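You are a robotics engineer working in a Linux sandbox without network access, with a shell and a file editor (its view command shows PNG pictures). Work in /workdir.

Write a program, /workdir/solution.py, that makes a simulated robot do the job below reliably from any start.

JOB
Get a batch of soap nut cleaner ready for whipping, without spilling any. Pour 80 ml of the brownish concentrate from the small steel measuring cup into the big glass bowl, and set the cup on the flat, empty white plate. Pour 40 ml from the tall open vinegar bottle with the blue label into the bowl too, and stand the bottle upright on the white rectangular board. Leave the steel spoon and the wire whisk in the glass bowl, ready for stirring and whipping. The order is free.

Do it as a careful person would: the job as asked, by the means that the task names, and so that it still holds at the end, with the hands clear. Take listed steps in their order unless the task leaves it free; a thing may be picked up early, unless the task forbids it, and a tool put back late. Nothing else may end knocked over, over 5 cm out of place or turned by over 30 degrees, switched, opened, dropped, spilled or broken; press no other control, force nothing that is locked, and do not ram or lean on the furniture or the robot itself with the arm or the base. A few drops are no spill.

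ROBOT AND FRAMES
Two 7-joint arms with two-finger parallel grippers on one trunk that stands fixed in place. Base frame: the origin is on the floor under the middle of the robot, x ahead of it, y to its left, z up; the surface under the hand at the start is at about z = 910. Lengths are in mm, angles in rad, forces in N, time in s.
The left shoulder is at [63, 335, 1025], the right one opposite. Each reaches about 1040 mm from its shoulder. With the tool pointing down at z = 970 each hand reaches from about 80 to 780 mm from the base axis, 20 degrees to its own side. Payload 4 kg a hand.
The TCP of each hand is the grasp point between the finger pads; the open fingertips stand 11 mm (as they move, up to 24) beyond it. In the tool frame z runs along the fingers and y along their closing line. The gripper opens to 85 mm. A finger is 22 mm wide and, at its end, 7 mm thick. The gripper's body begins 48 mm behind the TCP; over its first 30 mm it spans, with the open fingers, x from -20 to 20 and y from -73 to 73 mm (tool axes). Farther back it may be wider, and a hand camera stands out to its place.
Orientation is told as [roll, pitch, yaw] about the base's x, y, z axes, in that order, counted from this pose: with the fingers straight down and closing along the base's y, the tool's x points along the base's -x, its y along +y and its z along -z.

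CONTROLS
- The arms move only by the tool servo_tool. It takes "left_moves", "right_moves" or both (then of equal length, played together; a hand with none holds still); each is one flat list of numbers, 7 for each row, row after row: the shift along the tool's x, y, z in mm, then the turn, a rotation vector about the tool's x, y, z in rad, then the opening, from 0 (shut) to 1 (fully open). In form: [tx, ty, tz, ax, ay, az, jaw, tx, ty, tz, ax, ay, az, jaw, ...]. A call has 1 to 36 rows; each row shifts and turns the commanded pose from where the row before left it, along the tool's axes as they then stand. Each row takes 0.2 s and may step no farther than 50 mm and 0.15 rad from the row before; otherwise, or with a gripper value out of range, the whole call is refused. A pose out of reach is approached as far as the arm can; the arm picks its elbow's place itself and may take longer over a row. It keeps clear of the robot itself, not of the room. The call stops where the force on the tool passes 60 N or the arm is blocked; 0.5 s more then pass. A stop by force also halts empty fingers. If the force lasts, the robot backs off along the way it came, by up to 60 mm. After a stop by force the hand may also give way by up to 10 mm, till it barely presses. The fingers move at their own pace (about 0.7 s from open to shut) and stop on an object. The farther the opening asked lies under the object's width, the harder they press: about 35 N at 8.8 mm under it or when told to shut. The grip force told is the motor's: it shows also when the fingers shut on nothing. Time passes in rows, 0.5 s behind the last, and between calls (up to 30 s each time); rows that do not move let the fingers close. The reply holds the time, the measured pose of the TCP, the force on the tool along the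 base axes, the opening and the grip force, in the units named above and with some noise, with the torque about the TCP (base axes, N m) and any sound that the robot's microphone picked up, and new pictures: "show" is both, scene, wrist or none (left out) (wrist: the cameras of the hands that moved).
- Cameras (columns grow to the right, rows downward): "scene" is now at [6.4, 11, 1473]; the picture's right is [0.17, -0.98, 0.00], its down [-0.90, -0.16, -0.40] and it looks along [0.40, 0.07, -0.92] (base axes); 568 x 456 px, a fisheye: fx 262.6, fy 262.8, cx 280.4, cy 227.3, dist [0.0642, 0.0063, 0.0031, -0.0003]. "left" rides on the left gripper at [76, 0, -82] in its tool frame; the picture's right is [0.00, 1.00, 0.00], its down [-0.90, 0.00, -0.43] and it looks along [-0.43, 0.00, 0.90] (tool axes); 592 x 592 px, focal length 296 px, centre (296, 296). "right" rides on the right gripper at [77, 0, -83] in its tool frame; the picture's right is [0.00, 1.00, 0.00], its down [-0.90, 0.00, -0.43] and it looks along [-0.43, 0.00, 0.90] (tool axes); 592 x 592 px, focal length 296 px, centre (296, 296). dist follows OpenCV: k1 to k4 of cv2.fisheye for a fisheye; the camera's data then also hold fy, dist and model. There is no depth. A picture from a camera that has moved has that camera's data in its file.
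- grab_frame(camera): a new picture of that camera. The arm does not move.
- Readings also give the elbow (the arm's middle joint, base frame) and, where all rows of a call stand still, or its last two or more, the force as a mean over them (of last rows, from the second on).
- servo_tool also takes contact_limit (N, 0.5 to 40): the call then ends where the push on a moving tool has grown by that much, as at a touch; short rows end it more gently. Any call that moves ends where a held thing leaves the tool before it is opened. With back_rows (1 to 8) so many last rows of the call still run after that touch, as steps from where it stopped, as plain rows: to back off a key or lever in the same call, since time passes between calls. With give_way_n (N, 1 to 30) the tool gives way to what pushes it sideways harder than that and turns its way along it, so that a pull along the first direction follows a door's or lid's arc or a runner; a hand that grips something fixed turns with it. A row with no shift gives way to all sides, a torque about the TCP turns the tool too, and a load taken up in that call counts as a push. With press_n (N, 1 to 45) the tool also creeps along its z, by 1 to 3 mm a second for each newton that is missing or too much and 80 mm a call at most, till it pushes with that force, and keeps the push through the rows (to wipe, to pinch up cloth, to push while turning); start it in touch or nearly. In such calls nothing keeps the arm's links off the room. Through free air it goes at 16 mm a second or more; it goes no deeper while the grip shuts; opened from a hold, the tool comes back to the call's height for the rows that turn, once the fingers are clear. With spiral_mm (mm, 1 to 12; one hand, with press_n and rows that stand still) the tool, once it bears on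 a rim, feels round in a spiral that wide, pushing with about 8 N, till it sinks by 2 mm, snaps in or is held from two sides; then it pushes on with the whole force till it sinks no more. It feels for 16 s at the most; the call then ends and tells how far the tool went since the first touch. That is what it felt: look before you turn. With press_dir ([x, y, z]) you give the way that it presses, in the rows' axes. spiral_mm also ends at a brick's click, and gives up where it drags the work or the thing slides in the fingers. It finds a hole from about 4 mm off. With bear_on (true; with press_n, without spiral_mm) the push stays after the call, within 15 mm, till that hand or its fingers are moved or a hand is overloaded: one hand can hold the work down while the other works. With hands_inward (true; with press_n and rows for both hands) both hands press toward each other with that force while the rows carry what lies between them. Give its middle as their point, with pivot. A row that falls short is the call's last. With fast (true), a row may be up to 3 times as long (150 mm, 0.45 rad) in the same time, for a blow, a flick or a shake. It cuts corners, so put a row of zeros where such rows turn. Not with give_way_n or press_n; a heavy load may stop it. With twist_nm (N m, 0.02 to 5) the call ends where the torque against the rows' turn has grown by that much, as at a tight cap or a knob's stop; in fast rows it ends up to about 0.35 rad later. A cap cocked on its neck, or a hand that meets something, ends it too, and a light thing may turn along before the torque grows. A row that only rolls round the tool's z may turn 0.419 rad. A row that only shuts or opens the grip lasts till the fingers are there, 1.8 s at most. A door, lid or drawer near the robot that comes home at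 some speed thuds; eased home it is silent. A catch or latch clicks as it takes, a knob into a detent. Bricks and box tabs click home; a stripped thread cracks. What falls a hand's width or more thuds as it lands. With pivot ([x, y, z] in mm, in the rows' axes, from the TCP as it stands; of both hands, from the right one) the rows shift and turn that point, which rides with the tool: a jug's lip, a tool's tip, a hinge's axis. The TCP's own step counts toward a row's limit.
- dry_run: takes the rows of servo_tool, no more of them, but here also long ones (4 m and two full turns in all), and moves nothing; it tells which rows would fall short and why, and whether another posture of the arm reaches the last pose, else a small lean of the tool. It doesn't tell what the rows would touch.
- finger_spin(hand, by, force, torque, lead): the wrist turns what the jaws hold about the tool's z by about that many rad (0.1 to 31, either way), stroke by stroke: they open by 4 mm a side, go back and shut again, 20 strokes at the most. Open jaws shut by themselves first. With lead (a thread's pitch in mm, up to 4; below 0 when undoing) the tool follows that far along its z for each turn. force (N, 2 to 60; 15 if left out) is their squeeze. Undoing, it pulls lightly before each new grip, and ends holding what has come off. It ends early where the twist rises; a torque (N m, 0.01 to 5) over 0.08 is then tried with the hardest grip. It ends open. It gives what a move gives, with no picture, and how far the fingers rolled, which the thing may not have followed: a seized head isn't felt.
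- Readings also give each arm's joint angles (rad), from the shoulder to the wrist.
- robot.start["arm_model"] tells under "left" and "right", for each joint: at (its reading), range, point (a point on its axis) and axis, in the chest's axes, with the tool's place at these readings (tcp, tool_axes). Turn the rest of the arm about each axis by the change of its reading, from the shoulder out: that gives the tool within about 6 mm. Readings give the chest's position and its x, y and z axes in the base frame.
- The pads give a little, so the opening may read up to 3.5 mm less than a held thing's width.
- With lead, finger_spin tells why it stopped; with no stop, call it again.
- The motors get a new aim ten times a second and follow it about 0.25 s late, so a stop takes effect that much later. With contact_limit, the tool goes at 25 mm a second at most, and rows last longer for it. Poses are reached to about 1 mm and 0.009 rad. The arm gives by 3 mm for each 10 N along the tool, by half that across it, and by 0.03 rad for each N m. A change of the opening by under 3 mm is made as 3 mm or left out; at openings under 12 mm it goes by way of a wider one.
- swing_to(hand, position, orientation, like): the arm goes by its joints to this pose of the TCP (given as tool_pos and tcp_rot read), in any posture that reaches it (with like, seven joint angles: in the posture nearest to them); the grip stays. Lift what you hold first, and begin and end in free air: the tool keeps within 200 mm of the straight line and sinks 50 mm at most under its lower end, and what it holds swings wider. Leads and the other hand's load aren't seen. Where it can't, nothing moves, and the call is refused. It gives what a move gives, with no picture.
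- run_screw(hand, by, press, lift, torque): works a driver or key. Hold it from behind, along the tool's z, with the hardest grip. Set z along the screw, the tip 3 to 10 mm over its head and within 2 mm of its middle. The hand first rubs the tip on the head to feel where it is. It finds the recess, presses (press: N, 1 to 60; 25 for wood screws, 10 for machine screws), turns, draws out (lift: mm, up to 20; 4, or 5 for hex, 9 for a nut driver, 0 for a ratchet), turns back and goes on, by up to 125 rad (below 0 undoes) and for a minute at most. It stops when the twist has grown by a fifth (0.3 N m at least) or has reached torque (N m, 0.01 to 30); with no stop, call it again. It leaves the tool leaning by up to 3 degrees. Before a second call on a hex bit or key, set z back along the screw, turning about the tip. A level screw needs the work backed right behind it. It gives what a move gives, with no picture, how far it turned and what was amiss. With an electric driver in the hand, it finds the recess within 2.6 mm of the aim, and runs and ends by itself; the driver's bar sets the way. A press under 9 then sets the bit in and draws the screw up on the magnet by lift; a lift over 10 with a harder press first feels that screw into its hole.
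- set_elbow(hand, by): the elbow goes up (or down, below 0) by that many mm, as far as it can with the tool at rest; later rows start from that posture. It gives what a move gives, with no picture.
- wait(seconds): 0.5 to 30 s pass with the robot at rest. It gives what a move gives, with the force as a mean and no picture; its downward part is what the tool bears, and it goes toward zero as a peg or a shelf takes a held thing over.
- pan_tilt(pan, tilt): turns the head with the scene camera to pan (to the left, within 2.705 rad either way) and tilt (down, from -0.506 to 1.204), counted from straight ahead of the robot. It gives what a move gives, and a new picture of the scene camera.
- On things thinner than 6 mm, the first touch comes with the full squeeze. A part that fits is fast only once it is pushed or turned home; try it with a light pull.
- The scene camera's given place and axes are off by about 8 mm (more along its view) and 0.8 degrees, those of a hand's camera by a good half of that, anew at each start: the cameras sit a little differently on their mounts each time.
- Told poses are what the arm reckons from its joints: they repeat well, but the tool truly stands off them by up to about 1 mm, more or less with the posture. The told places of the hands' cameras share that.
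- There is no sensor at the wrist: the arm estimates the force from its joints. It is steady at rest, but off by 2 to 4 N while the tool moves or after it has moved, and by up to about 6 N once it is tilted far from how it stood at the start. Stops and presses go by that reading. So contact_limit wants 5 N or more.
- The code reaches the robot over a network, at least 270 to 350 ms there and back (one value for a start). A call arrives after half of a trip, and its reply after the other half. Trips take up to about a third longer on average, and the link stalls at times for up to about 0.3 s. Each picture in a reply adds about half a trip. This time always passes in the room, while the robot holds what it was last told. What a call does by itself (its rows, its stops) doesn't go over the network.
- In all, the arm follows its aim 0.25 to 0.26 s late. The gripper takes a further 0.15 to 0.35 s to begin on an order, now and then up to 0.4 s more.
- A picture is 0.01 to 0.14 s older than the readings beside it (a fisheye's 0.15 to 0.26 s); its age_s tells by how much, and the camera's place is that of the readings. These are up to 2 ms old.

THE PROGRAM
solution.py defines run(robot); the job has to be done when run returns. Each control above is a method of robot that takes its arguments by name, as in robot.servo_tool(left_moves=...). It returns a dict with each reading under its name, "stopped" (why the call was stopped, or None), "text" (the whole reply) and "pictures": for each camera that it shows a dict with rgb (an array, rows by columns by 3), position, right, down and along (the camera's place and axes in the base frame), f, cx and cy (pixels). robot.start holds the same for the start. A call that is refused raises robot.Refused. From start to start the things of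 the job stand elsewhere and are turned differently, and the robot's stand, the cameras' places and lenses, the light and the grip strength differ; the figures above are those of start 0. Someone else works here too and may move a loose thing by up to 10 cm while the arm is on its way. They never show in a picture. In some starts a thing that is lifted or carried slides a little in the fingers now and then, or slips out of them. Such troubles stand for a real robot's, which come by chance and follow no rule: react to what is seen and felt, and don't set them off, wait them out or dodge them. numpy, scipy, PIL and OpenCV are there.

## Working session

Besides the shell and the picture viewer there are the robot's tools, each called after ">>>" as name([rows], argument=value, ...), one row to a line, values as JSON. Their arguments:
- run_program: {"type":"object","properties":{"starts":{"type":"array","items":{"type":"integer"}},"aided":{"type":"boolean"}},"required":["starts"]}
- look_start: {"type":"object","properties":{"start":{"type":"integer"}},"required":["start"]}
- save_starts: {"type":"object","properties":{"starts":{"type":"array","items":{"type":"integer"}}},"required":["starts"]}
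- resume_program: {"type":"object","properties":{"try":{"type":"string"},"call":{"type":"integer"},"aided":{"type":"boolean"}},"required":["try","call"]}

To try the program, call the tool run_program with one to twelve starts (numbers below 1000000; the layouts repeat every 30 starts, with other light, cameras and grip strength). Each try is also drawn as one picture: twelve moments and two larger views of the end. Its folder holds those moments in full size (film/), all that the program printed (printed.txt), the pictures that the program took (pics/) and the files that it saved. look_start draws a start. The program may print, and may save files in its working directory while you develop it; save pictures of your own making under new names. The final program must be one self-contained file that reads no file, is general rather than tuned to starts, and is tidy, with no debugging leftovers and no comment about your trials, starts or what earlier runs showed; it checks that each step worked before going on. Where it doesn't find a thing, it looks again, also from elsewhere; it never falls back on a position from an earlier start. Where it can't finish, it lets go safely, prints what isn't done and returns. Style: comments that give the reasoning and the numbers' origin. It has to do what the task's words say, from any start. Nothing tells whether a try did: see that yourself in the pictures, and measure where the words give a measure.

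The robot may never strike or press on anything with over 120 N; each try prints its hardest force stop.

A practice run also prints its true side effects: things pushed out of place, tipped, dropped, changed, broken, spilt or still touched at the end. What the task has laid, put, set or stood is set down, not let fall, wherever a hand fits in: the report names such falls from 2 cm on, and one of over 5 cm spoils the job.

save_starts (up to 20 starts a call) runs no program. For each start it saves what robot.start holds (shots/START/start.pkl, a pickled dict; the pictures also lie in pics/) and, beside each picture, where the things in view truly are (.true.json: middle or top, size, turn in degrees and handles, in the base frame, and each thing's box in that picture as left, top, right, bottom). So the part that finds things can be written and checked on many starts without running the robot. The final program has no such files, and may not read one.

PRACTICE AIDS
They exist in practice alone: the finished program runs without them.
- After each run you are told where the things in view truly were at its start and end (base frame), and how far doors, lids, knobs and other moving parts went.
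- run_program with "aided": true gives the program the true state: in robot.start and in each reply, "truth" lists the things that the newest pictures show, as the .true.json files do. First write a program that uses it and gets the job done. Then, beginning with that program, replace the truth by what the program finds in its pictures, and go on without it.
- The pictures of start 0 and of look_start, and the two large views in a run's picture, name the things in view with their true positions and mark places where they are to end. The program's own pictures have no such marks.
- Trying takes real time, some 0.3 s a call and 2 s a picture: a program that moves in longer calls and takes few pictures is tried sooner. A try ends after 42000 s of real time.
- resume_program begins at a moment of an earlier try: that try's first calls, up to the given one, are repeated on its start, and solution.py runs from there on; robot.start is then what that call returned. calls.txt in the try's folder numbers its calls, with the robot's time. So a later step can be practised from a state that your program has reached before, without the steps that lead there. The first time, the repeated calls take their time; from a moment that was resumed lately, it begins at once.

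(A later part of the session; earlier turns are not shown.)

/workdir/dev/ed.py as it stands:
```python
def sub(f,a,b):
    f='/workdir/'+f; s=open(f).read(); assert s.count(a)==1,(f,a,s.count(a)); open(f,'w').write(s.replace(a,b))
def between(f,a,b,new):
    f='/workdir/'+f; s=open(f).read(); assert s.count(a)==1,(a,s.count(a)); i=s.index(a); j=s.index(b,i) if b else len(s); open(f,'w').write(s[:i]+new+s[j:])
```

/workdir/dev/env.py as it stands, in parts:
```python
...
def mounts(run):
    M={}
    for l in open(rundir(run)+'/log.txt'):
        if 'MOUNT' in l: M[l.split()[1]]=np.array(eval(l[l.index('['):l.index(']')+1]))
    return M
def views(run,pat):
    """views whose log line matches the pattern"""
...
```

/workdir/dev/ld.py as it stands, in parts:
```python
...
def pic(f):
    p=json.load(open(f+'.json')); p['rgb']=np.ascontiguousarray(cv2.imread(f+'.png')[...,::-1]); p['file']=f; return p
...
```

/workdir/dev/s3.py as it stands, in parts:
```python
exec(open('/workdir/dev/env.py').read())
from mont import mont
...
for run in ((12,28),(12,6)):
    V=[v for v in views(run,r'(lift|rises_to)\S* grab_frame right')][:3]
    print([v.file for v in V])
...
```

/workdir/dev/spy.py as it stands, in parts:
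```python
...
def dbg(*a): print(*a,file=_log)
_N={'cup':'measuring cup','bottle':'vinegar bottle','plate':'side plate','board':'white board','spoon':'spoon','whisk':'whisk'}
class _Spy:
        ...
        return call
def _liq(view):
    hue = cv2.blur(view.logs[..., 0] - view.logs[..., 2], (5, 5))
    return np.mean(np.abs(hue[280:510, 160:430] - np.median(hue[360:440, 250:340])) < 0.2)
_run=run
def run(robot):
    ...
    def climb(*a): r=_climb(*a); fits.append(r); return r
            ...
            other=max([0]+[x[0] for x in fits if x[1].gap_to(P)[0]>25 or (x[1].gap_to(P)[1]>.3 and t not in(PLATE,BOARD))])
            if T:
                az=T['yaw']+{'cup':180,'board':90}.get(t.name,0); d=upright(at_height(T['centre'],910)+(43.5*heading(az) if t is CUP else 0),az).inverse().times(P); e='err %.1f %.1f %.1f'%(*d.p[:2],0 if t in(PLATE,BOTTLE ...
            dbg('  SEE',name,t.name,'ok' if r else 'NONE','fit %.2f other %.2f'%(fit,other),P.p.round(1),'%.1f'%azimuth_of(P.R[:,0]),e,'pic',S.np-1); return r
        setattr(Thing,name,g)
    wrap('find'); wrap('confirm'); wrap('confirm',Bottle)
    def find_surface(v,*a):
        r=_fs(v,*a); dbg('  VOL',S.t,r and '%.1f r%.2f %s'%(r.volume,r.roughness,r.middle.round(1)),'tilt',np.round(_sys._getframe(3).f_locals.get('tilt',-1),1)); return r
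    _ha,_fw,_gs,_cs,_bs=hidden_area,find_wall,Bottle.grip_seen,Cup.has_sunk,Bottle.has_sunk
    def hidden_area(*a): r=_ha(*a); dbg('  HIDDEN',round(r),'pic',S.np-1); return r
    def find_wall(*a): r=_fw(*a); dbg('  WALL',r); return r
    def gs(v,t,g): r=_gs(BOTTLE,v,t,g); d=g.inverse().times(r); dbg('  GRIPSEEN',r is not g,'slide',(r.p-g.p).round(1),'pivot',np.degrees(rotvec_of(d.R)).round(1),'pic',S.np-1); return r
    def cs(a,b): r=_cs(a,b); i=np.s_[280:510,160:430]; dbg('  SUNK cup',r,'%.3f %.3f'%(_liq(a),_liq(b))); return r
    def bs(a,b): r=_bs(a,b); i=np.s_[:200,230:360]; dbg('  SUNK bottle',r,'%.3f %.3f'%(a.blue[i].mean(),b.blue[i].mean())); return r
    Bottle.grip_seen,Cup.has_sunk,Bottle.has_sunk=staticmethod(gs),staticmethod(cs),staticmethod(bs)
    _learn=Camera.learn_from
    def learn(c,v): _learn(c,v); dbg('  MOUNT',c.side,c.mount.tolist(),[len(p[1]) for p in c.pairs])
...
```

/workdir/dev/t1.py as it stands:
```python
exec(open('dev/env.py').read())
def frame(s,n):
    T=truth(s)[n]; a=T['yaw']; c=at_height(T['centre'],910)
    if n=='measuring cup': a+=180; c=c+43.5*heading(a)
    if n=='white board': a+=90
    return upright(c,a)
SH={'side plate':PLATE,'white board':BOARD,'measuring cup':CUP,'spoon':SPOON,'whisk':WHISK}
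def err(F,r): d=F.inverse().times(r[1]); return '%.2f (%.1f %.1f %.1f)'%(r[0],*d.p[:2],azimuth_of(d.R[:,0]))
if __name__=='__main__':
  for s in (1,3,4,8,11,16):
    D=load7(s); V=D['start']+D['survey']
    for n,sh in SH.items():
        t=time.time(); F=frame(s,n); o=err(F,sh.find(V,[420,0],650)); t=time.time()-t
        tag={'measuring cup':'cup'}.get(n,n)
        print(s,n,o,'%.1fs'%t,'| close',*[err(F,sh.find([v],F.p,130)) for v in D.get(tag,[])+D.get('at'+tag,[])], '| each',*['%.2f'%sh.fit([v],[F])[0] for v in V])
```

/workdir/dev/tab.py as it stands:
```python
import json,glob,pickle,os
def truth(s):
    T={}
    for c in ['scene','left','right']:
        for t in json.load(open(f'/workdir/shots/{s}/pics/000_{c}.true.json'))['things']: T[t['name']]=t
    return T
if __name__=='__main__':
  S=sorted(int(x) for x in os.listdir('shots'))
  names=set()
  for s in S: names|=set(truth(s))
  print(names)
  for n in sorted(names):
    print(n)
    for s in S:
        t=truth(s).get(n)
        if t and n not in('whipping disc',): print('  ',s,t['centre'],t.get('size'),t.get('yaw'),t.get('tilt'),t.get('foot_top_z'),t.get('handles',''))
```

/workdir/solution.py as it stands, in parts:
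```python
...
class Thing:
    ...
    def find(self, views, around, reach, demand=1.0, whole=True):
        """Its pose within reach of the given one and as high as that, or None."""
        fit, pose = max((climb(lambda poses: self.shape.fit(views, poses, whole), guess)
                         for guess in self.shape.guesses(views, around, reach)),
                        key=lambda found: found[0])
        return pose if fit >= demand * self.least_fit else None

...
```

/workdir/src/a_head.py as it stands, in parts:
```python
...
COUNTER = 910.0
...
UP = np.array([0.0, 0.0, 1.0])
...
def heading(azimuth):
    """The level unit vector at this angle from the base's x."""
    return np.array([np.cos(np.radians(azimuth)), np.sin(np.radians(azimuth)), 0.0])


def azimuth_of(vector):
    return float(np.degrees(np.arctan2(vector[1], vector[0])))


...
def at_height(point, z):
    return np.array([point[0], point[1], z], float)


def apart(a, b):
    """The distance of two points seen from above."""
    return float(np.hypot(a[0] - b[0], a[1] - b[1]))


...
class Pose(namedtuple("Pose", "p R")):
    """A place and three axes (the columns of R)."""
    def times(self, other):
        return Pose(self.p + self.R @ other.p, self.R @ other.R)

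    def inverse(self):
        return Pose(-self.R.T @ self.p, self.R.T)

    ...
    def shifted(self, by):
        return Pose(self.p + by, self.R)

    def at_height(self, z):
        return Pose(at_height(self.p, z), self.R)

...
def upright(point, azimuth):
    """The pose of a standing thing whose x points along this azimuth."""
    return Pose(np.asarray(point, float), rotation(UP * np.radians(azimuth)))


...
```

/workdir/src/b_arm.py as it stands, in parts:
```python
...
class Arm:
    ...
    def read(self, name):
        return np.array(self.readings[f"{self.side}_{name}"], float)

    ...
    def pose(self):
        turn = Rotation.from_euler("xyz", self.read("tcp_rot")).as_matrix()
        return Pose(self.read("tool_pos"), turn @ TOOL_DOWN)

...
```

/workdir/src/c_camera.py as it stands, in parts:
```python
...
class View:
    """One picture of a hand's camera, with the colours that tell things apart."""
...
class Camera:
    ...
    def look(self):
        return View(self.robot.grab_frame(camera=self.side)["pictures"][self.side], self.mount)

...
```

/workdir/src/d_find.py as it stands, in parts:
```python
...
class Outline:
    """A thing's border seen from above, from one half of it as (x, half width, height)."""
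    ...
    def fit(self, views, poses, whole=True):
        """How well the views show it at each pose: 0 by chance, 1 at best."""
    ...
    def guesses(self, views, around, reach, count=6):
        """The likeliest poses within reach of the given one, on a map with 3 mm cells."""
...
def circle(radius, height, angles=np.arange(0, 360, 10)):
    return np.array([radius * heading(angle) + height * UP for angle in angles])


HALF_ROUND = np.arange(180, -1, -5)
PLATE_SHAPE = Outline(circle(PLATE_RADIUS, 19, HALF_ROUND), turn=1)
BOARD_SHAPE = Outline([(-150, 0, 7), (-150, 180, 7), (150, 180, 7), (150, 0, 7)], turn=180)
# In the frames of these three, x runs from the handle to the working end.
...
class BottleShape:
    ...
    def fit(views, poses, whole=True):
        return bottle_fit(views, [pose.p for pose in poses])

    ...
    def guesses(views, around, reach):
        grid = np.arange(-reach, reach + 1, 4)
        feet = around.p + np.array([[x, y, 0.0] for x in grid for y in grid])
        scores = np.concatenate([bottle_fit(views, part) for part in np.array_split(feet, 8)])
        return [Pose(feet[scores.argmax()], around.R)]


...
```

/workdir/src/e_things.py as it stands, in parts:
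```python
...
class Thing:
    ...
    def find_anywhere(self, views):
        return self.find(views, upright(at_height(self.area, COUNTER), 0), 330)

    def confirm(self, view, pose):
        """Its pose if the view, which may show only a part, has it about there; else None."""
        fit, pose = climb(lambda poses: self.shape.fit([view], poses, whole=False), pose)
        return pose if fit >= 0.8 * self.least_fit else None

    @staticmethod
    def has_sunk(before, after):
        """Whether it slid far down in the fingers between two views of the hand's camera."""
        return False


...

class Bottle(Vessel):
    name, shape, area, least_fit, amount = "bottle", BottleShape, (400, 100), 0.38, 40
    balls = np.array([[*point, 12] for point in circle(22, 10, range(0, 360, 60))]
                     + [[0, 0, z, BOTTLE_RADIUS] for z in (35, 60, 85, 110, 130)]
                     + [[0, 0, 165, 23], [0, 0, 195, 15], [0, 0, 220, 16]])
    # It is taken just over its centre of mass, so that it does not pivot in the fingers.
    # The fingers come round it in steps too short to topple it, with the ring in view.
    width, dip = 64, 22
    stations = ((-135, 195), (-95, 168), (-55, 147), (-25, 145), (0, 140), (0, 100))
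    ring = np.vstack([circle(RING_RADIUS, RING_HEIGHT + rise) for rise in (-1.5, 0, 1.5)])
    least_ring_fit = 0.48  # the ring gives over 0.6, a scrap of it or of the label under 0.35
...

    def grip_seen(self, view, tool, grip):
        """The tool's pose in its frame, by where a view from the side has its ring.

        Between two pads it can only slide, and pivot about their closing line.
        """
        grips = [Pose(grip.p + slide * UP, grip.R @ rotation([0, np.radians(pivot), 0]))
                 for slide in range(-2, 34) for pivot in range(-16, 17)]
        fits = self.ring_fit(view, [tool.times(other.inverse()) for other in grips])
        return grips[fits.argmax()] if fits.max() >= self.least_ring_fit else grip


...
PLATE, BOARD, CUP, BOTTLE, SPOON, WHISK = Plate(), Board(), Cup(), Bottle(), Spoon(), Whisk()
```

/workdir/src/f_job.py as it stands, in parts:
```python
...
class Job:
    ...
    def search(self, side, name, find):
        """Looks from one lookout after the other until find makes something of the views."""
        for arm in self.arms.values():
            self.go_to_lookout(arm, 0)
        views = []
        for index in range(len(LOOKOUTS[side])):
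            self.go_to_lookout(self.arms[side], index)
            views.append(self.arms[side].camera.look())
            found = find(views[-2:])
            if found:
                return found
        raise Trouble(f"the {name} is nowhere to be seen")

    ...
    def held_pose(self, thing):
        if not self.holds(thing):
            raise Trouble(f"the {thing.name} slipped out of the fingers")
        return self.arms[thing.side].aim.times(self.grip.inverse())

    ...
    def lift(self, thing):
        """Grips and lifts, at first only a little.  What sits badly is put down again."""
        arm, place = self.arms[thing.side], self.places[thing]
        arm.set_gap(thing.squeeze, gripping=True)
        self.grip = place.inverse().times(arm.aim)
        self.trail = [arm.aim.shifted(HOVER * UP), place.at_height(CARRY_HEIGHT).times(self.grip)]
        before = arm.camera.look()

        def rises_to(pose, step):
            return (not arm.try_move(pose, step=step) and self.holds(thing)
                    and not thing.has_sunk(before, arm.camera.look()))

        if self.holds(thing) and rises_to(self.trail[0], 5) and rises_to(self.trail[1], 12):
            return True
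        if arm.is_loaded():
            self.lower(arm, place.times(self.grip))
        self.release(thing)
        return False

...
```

View /workdir/v/s3.png

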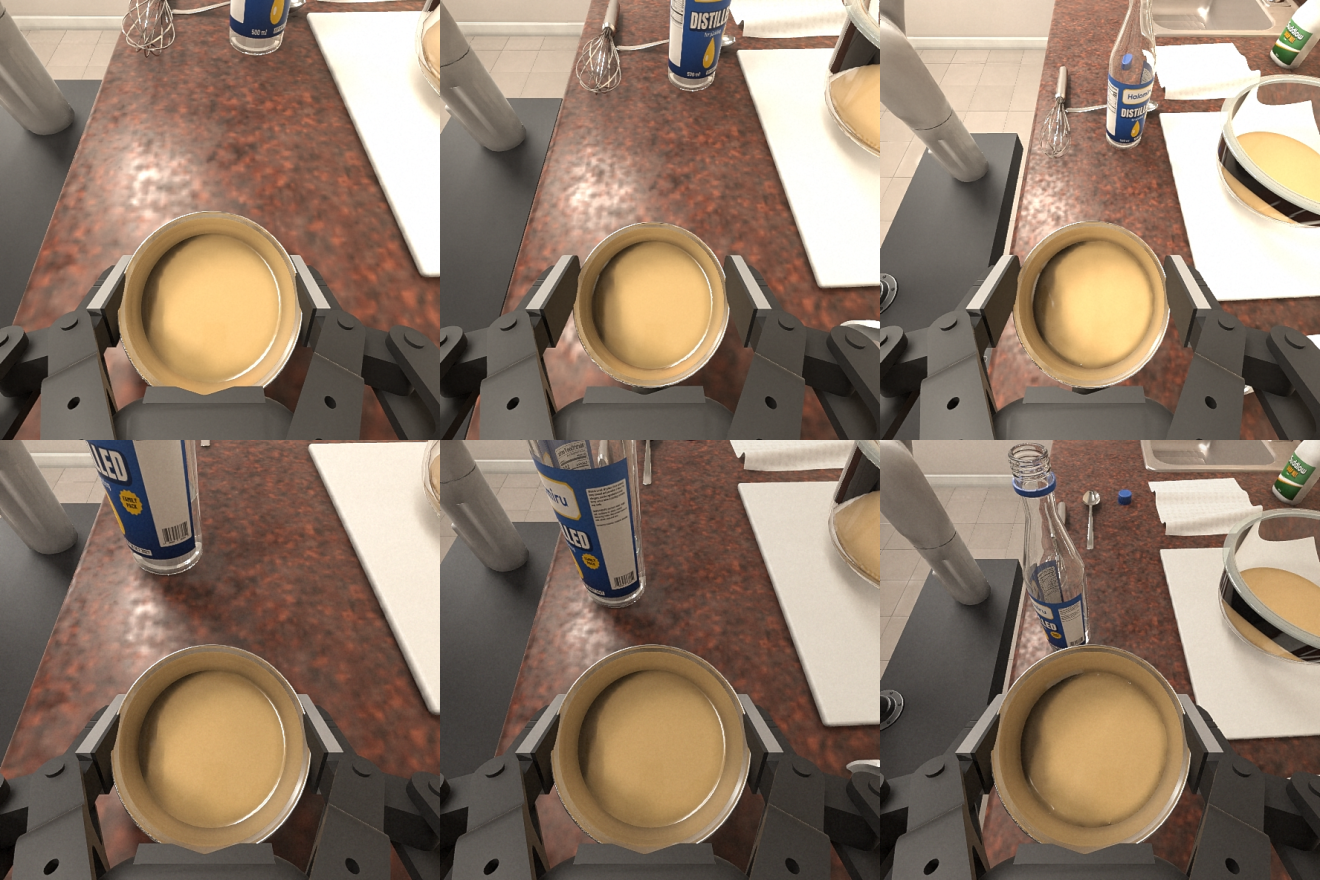

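```bash
cd /workdir && cat > dev/s4.py <<'EOF'
exec(open('/workdir/dev/env.py').read())
RIM=Outline(circle(39.5,51.5,HALF_ROUND),turn=1)
def sink(view,pose):
    drops=np.arange(-4,33,3)
    f=[climb(lambda P:RIM.fit([view],P,False),pose.shifted(-d*UP))[0] for d in drops]
    return drops[np.argmax(f)],max(f),max(f[:4]),max(f[5:])
for d in sorted(glob.glob('/workdir/runs/01[012]_*')):
    run=(int(d.split('/')[-1][:3]),int(d.split('start')[-1])); o=[]
    L=open(d+'/log.txt').read().splitlines(); cup=None; T={}
    for i,l in enumerate(L):
        w=l.split()
        if w and w[0]=='CALL': n=int(w[1])
        if 'TRUE' in l and 'measuring cup' in l: cup=eval(l[l.index('['):l.index(']')+1])
        if w and i>12: T[n]=cup
    for v in views(run,r'(lift|rises_to)\S* grab_frame right'):
        cam=Pose(np.array([77.,0,-83]),np.array([[0,1,0],[-.903,0,-.43],[-.43,0,.903]]).T)
        tool=v.told.times(cam.inverse())
        if abs(np.degrees(np.arcsin(-tool.R[2,2]))-38)>5: continue
        az=azimuth_of(tool.R[:,2]); pose=upright(tool.p-41*UP-4*heading(az),az)
        r=sink(v,pose); o.append('%d/%d(%.2f %.2f)'%(pose.p[2]-(T[v.call][2]-26),r[0],r[2],r[3]))
    print(run,*o)
EOF
time python dev/s4.py
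```

```text
(10, 1) 0/-1(0.81 0.57) 0/-1(0.75 0.56) 0/-1(0.71 0.55)
(10, 10) 0/-4(0.75 0.56) 0/-4(0.73 0.58) 0/-4(0.74 0.57)
(10, 19) 0/-1(0.73 0.57) 0/-1(0.76 0.57) 0/-1(0.75 0.60)
(10, 20) 0/-1(0.69 0.56) 0/-1(0.70 0.56) 0/-1(0.74 0.55)
(10, 5) 0/-1(0.77 0.56) 0/-1(0.76 0.56) 0/-1(0.74 0.55)
(10, 8) 0/-1(0.70 0.53) 0/-1(0.72 0.57) 0/-1(0.71 0.55)
(11, 12) 0/-1(0.77 0.59) 0/-1(0.81 0.58) 0/-1(0.79 0.59) 1/-1(0.68 0.61) 1/8(0.66 0.64) 1/-1(0.86 0.62) 0/-1(0.79 0.59) 0/-1(0.79 0.58) 0/-1(0.81 0.57) 0/5(0.69 0.49) 0/5(0.67 0.47) 0/-1(0.82 0.45) 0/8(0.68 0.50) 0/8(0.62 0.50) 0/-1(0.88 0.52)
(11, 29) 1/-1(0.79 0.56) 0/-1(0.77 0.61) 1/-1(0.75 0.54) 0/5(0.72 0.56) 0/5(0.73 0.55) -1/-4(0.85 0.52) 0/-4(0.78 0.56) 0/-1(0.76 0.59) 0/-1(0.76 0.59) 0/5(0.73 0.39) 0/5(0.72 0.38) 0/-4(0.81 0.44) 0/5(0.69 0.40) 0/5(0.69 0.39) 0/-4(0.87 0.44)
(11, 3) 0/-1(0.75 0.58) 0/-1(0.78 0.59) 0/-1(0.77 0.59) 0/8(0.72 0.53) 0/8(0.71 0.53) -1/-4(0.85 0.59) 0/-1(0.77 0.57) 0/-1(0.77 0.59) 0/-1(0.77 0.61) 0/5(0.69 0.49) 0/5(0.71 0.48) 0/-4(0.77 0.54)
(11, 30) 0/-1(0.79 0.59) 1/-1(0.76 0.60) 1/-1(0.70 0.54) 0/8(0.63 0.50) 13/23(0.44 0.68) 0/5(0.68 0.57) 0/5(0.70 0.57) 0/-4(0.80 0.58) 0/-1(0.78 0.58) 0/-1(0.76 0.61) 0/2(0.64 0.60) 0/5(0.62 0.41) 0/2(0.63 0.43) 0/-4(0.75 0.43) -1/5(0.70 0.39)
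(11, 4) 0/-4(0.78 0.57) 0/-1(0.72 0.57) 0/-4(0.68 0.57) -1/5(0.72 0.50) 0/5(0.72 0.49) 0/-4(0.89 0.56) 0/-1(0.78 0.57) 0/-1(0.73 0.55) 0/-4(0.66 0.56) 0/5(0.72 0.45) 0/5(0.73 0.45) 0/-4(0.82 0.51) -1/5(0.68 0.46) 0/5(0.67 0.45) 0/-4(0.87 0.56)
(11, 7) 0/-1(0.76 0.57) 0/8(0.77 0.60) 0/-1(0.82 0.58) 0/5(0.73 0.55) 0/5(0.83 0.55) 0/8(0.72 0.55) 15/23(0.58 0.85) 0/5(0.82 0.50) 0/5(0.83 0.50) 0/5(0.85 0.47)
(12, 13) 0/-1(0.76 0.60) 0/-1(0.79 0.60) 0/-1(0.72 0.57)
(12, 15) 0/-1(0.75 0.56) 0/-1(0.81 0.57) 0/-1(0.79 0.57)
(12, 18) 0/-1(0.85 0.56) 0/-1(0.88 0.62) 0/-1(0.77 0.60)
(12, 25) 0/-1(0.76 0.60) 0/-1(0.72 0.62) 0/-1(0.73 0.59)
(12, 28) 0/-1(0.85 0.59) 18/17(0.48 0.76) 20/17(0.53 0.76)
(12, 6) 0/-1(0.87 0.59) 0/-1(0.86 0.58) 0/-1(0.72 0.51)
real	0m57.893s
user	0m56.631s
sys	0m0.598s
```

```bash
cd /workdir && grep -h "SUNK bottle" runs/01[012]_*/log.txt | awk '{print $3,$4,$5}' | sort | uniq -c | sort -k3 | tail -20
```

```text
     29 False 0.000 0.000
      5 False 0.000 0.001
      1 True 0.000 0.301
      6 False 0.001 0.000
      4 False 0.001 0.001
      2 False 0.002 0.000
      2 False 0.003 0.000
      4 False 0.003 0.001
      1 False 0.003 0.003
      1 False 0.003 0.004
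      4 False 0.004 0.001
      1 False 0.004 0.003
      2 False 0.004 0.004
      1 False 0.004 0.006
      2 False 0.005 0.001
      1 False 0.007 0.000
      2 False 0.007 0.001
      1 False 0.007 0.005
```

```bash
cd /workdir && cat > /tmp/e.py <<'EOF'
exec(open('/workdir/dev/ed.py').read())
sub('src/e_things.py','''    @staticmethod
    def has_sunk(before, after):
        """Whether it slid far down in the fingers between two views of the hand's camera."""
''','''    def has_sunk(self, view, pose):
        """Whether the hand's camera shows it far under the pose at which it was gripped."""
''')
between('src/e_things.py','''    @staticmethod
    def has_sunk(before, after):
        def liquid(view)''','''

class Bottle(Vessel)''','''    def has_sunk(self, view, pose):
        def fit(poses):
            return RIM_SHAPE.fit([view], poses, whole=False)

        # The rim's width tells the depth: it looks 2 px narrower for each mm.
        return max(range(-4, 33, 3), key=lambda depth: climb(fit, pose.shifted(-depth * UP))[0]) > 10
''')
between('src/e_things.py','''    @staticmethod
    def has_sunk(before, after):
        neck =''','''
    def grip_seen''','''    def has_sunk(self, view, pose):
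        return view.blue[:200, 230:360].mean() > 0.06  # after 15 mm the ring comes into view here
''')
sub('src/d_find.py','''BOARD_SHAPE = Outline(''','''RIM_SHAPE = Outline(circle(39.5, 51.5, HALF_ROUND), turn=1)
BOARD_SHAPE = Outline(''')
sub('src/f_job.py','''        before = arm.camera.look()

        def rises_to''','''
        def rises_to''')
sub('src/f_job.py','thing.has_sunk(before, arm.camera.look()))','thing.has_sunk(arm.camera.look(), self.held_pose(thing)))')
between('dev/spy.py','def _liq(view)','_run=run','')
between('dev/spy.py','    def cs(a,b)','    Bottle.grip_seen,','''    def cs(a,b): fits.clear(); r=_cs(CUP,a,b); f=[x[0] for x in fits]; dbg('  SUNK cup',r,'%.3f %.3f'%(max(f[:5]),max(f[5:]))); return r
    def bs(a,b): r=_bs(BOTTLE,a,b); i=np.s_[:200,230:360]; dbg('  SUNK bottle',r,'%.3f %.3f'%(0,a.blue[i].mean())); return r
''')
EOF
python /tmp/e.py && grep -n "has_sunk" -A6 src/e_things.py | head -50; grep -n "whisk" runs/012_start6/log.txt | grep -v "^.*TRUE [0-9]* whisk \[330" | head -20
```

```text
32:    def has_sunk(self, view, pose):
33-        """Whether the hand's camera shows it far under the pose at which it was gripped."""
34-        return False
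35-
36-
37-class Plate(Thing):
38-    name, shape = "plate", PLATE_SHAPE
--
97:    def has_sunk(self, view, pose):
98-        def fit(poses):
99-            return RIM_SHAPE.fit([view], poses, whole=False)
100-
101-        # The rim's width tells the depth: it looks 2 px narrower for each mm.
102-        return max(range(-4, 33, 3), key=lambda depth: climb(fit, pose.shifted(-depth * UP))[0]) > 10
103-
--
139:    def has_sunk(self, view, pose):
140-        return view.blue[:200, 230:360].mean() > 0.06  # after 15 mm the ring comes into view here
141-
142-    def grip_seen(self, view, tool, grip):
143-        """The tool's pose in its frame, by where a view from the side has its ring.
144-
145-        Between two pads it can only slide, and pivot about their closing line.
29:  SEE find whisk ok fit 0.38 other 0.23 [328.7 293.5 910. ] -88.9 err -13.5 -1.3 1.1 pic 6
646:  SEE find whisk ok fit 0.51 other 0.25 [329.2 279.7 910. ] -89.9 err 0.3 -0.8 0.1 pic 155
649:  SEE find whisk ok fit 0.50 other 0.27 [328.9 286.  910. ] -89.0 err -6.0 -1.1 1.0 pic 156
653:  SEE confirm whisk ok fit 0.65 other 0.00 [328.6 275.5 910. ] -89.6 err 4.5 -1.4 0.4 pic 157
656:  SEE confirm whisk ok fit 0.56 other 0.00 [329.4 285.  910. ] -89.3 err -5.0 -0.6 0.7 pic 158
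658:  TRUE 341 whisk [329.0, 280.0, 937.0] -90.0 0 [910.0, 963.0]
669:  TRUE 347 whisk [690.0, 146.0, 1091.0] -110.0 40 [1010.0, 1171.0]
672:  TRUE 348 whisk [684.0, 150.0, 1013.0] -113.0 44 [909.0, 1116.0]
675:  TRUE 349 whisk [686.0, 149.0, 1011.0] -115.0 46 [910.0, 1112.0]
```

```bash
cd /workdir && cat > dev/u1.py <<'EOF'
exec(open('/workdir/dev/env.py').read())
def cands(t,V):
    r=[climb(lambda P:t.shape.fit(V,P,True),g) for g in t.shape.guesses(V,upright(at_height(t.area,COUNTER),0),330)]
    return r
for d in sorted(glob.glob('/workdir/runs/01[012]_*'))[int(sys.argv[1])::2]:
    run=(int(d.split('/')[-1][:3]),int(d.split('start')[-1])); o=[]
    V=views(run,r'survey\S* grab_frame'); M=mounts(run)
    S=[View(pic(f'{d}/pics/000_{k}'),M[k]) for k in('left','right')]
    for t in (SPOON,WHISK):
        T=truth(run[1]%30)[t.name]['centre']; o.append(t.name)
        for vs in (S+V,[V[2]],[V[2],V[1]]):
            r=cands(t,vs); o.append('%.2f/%.2f'%(max([0]+[f for f,p in r if apart(p.p,T)<25]),max([0]+[f for f,p in r if apart(p.p,T)>=25])))
    print(run,*o,flush=True)
EOF
export OMP_NUM_THREADS=1; (timeout 550 python dev/u1.py 0 > v/u0.txt 2>&1 & timeout 550 python dev/u1.py 1 > v/u1.txt 2>&1; wait); cat v/u0.txt v/u1.txt
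```

```text
(10, 1) spoon 0.60/0.26 0.68/0.32 0.54/0.33 whisk 0.40/0.22 0.28/0.28 0.43/0.24
(10, 19) spoon 0.53/0.26 0.57/0.37 0.52/0.36 whisk 0.36/0.23 0.30/0.28 0.37/0.31
(10, 5) spoon 0.49/0.27 0.68/0.33 0.56/0.33 whisk 0.41/0.20 0.29/0.33 0.38/0.26
(11, 12) spoon 0.53/0.30 0.70/0.36 0.67/0.35 whisk 0.42/0.20 0.33/0.30 0.43/0.23
(11, 3) spoon 0.57/0.35 0.62/0.37 0.58/0.38 whisk 0.42/0.23 0.43/0.21 0.38/0.24
(11, 4) spoon 0.53/0.31 0.69/0.35 0.62/0.34 whisk 0.41/0.24 0.32/0.17 0.39/0.22
(12, 13) spoon 0.55/0.28 0.69/0.34 0.64/0.33 whisk 0.35/0.20 0.44/0.30 0.40/0.25
(12, 18) spoon 0.65/0.35 0.72/0.39 0.65/0.39 whisk 0.42/0.21 0.41/0.00 0.42/0.31
(12, 28) spoon 0.48/0.31 0.69/0.34 0.65/0.34 whisk 0.41/0.22 0.47/0.28 0.42/0.27
(10, 10) spoon 0.66/0.29 0.68/0.41 0.67/0.36 whisk 0.37/0.20 0.49/0.25 0.41/0.24
(10, 20) spoon 0.60/0.32 0.69/0.31 0.64/0.41 whisk 0.43/0.00 0.00/0.31 0.48/0.24
(10, 8) spoon 0.47/0.31 0.73/0.37 0.64/0.36 whisk 0.41/0.00 0.34/0.24 0.41/0.00
(11, 29) spoon 0.56/0.29 0.67/0.36 0.57/0.41 whisk 0.44/0.00 0.25/0.27 0.47/0.27
(11, 30) spoon 0.54/0.27 0.66/0.37 0.60/0.32 whisk 0.40/0.23 0.40/0.29 0.43/0.24
(11, 7) spoon 0.49/0.31 0.68/0.38 0.67/0.39 whisk 0.42/0.00 0.37/0.28 0.42/0.23
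(12, 15) spoon 0.63/0.25 0.72/0.31 0.60/0.28 whisk 0.41/0.22 0.39/0.36 0.36/0.29
(12, 25) spoon 0.57/0.28 0.61/0.36 0.55/0.36 whisk 0.38/0.00 0.32/0.20 0.48/0.00
(12, 6) spoon 0.59/0.29 0.63/0.33 0.56/0.35 whisk 0.38/0.19 0.44/0.31 0.41/0.26
```

```bash
cd /workdir && cat > /tmp/e.py <<'EOF'
exec(open('/workdir/dev/ed.py').read())
sub('src/f_job.py','''            found = find(views[-2:])
''','''            found = index > 0 and find(views[-2:])  # one view alone is fooled too easily
''')
EOF
python /tmp/e.py && cat src/*.py dev/spy.py > solution.py && python -c "import solution" && python dev/fake.py "[0,2]"
```

```text
0 t=248 wall61r arm36r BIGSWINGr c@50 b@65
2 t=251 wall37r arm28r BIGSWINGr BIGSWINGl take-cup:0.99#2(0s) pour-cup:0.59#10(0s) hover-cup:1.00#4(0s) c@30 hover-bottle:1.00#2(0s) b@50
```

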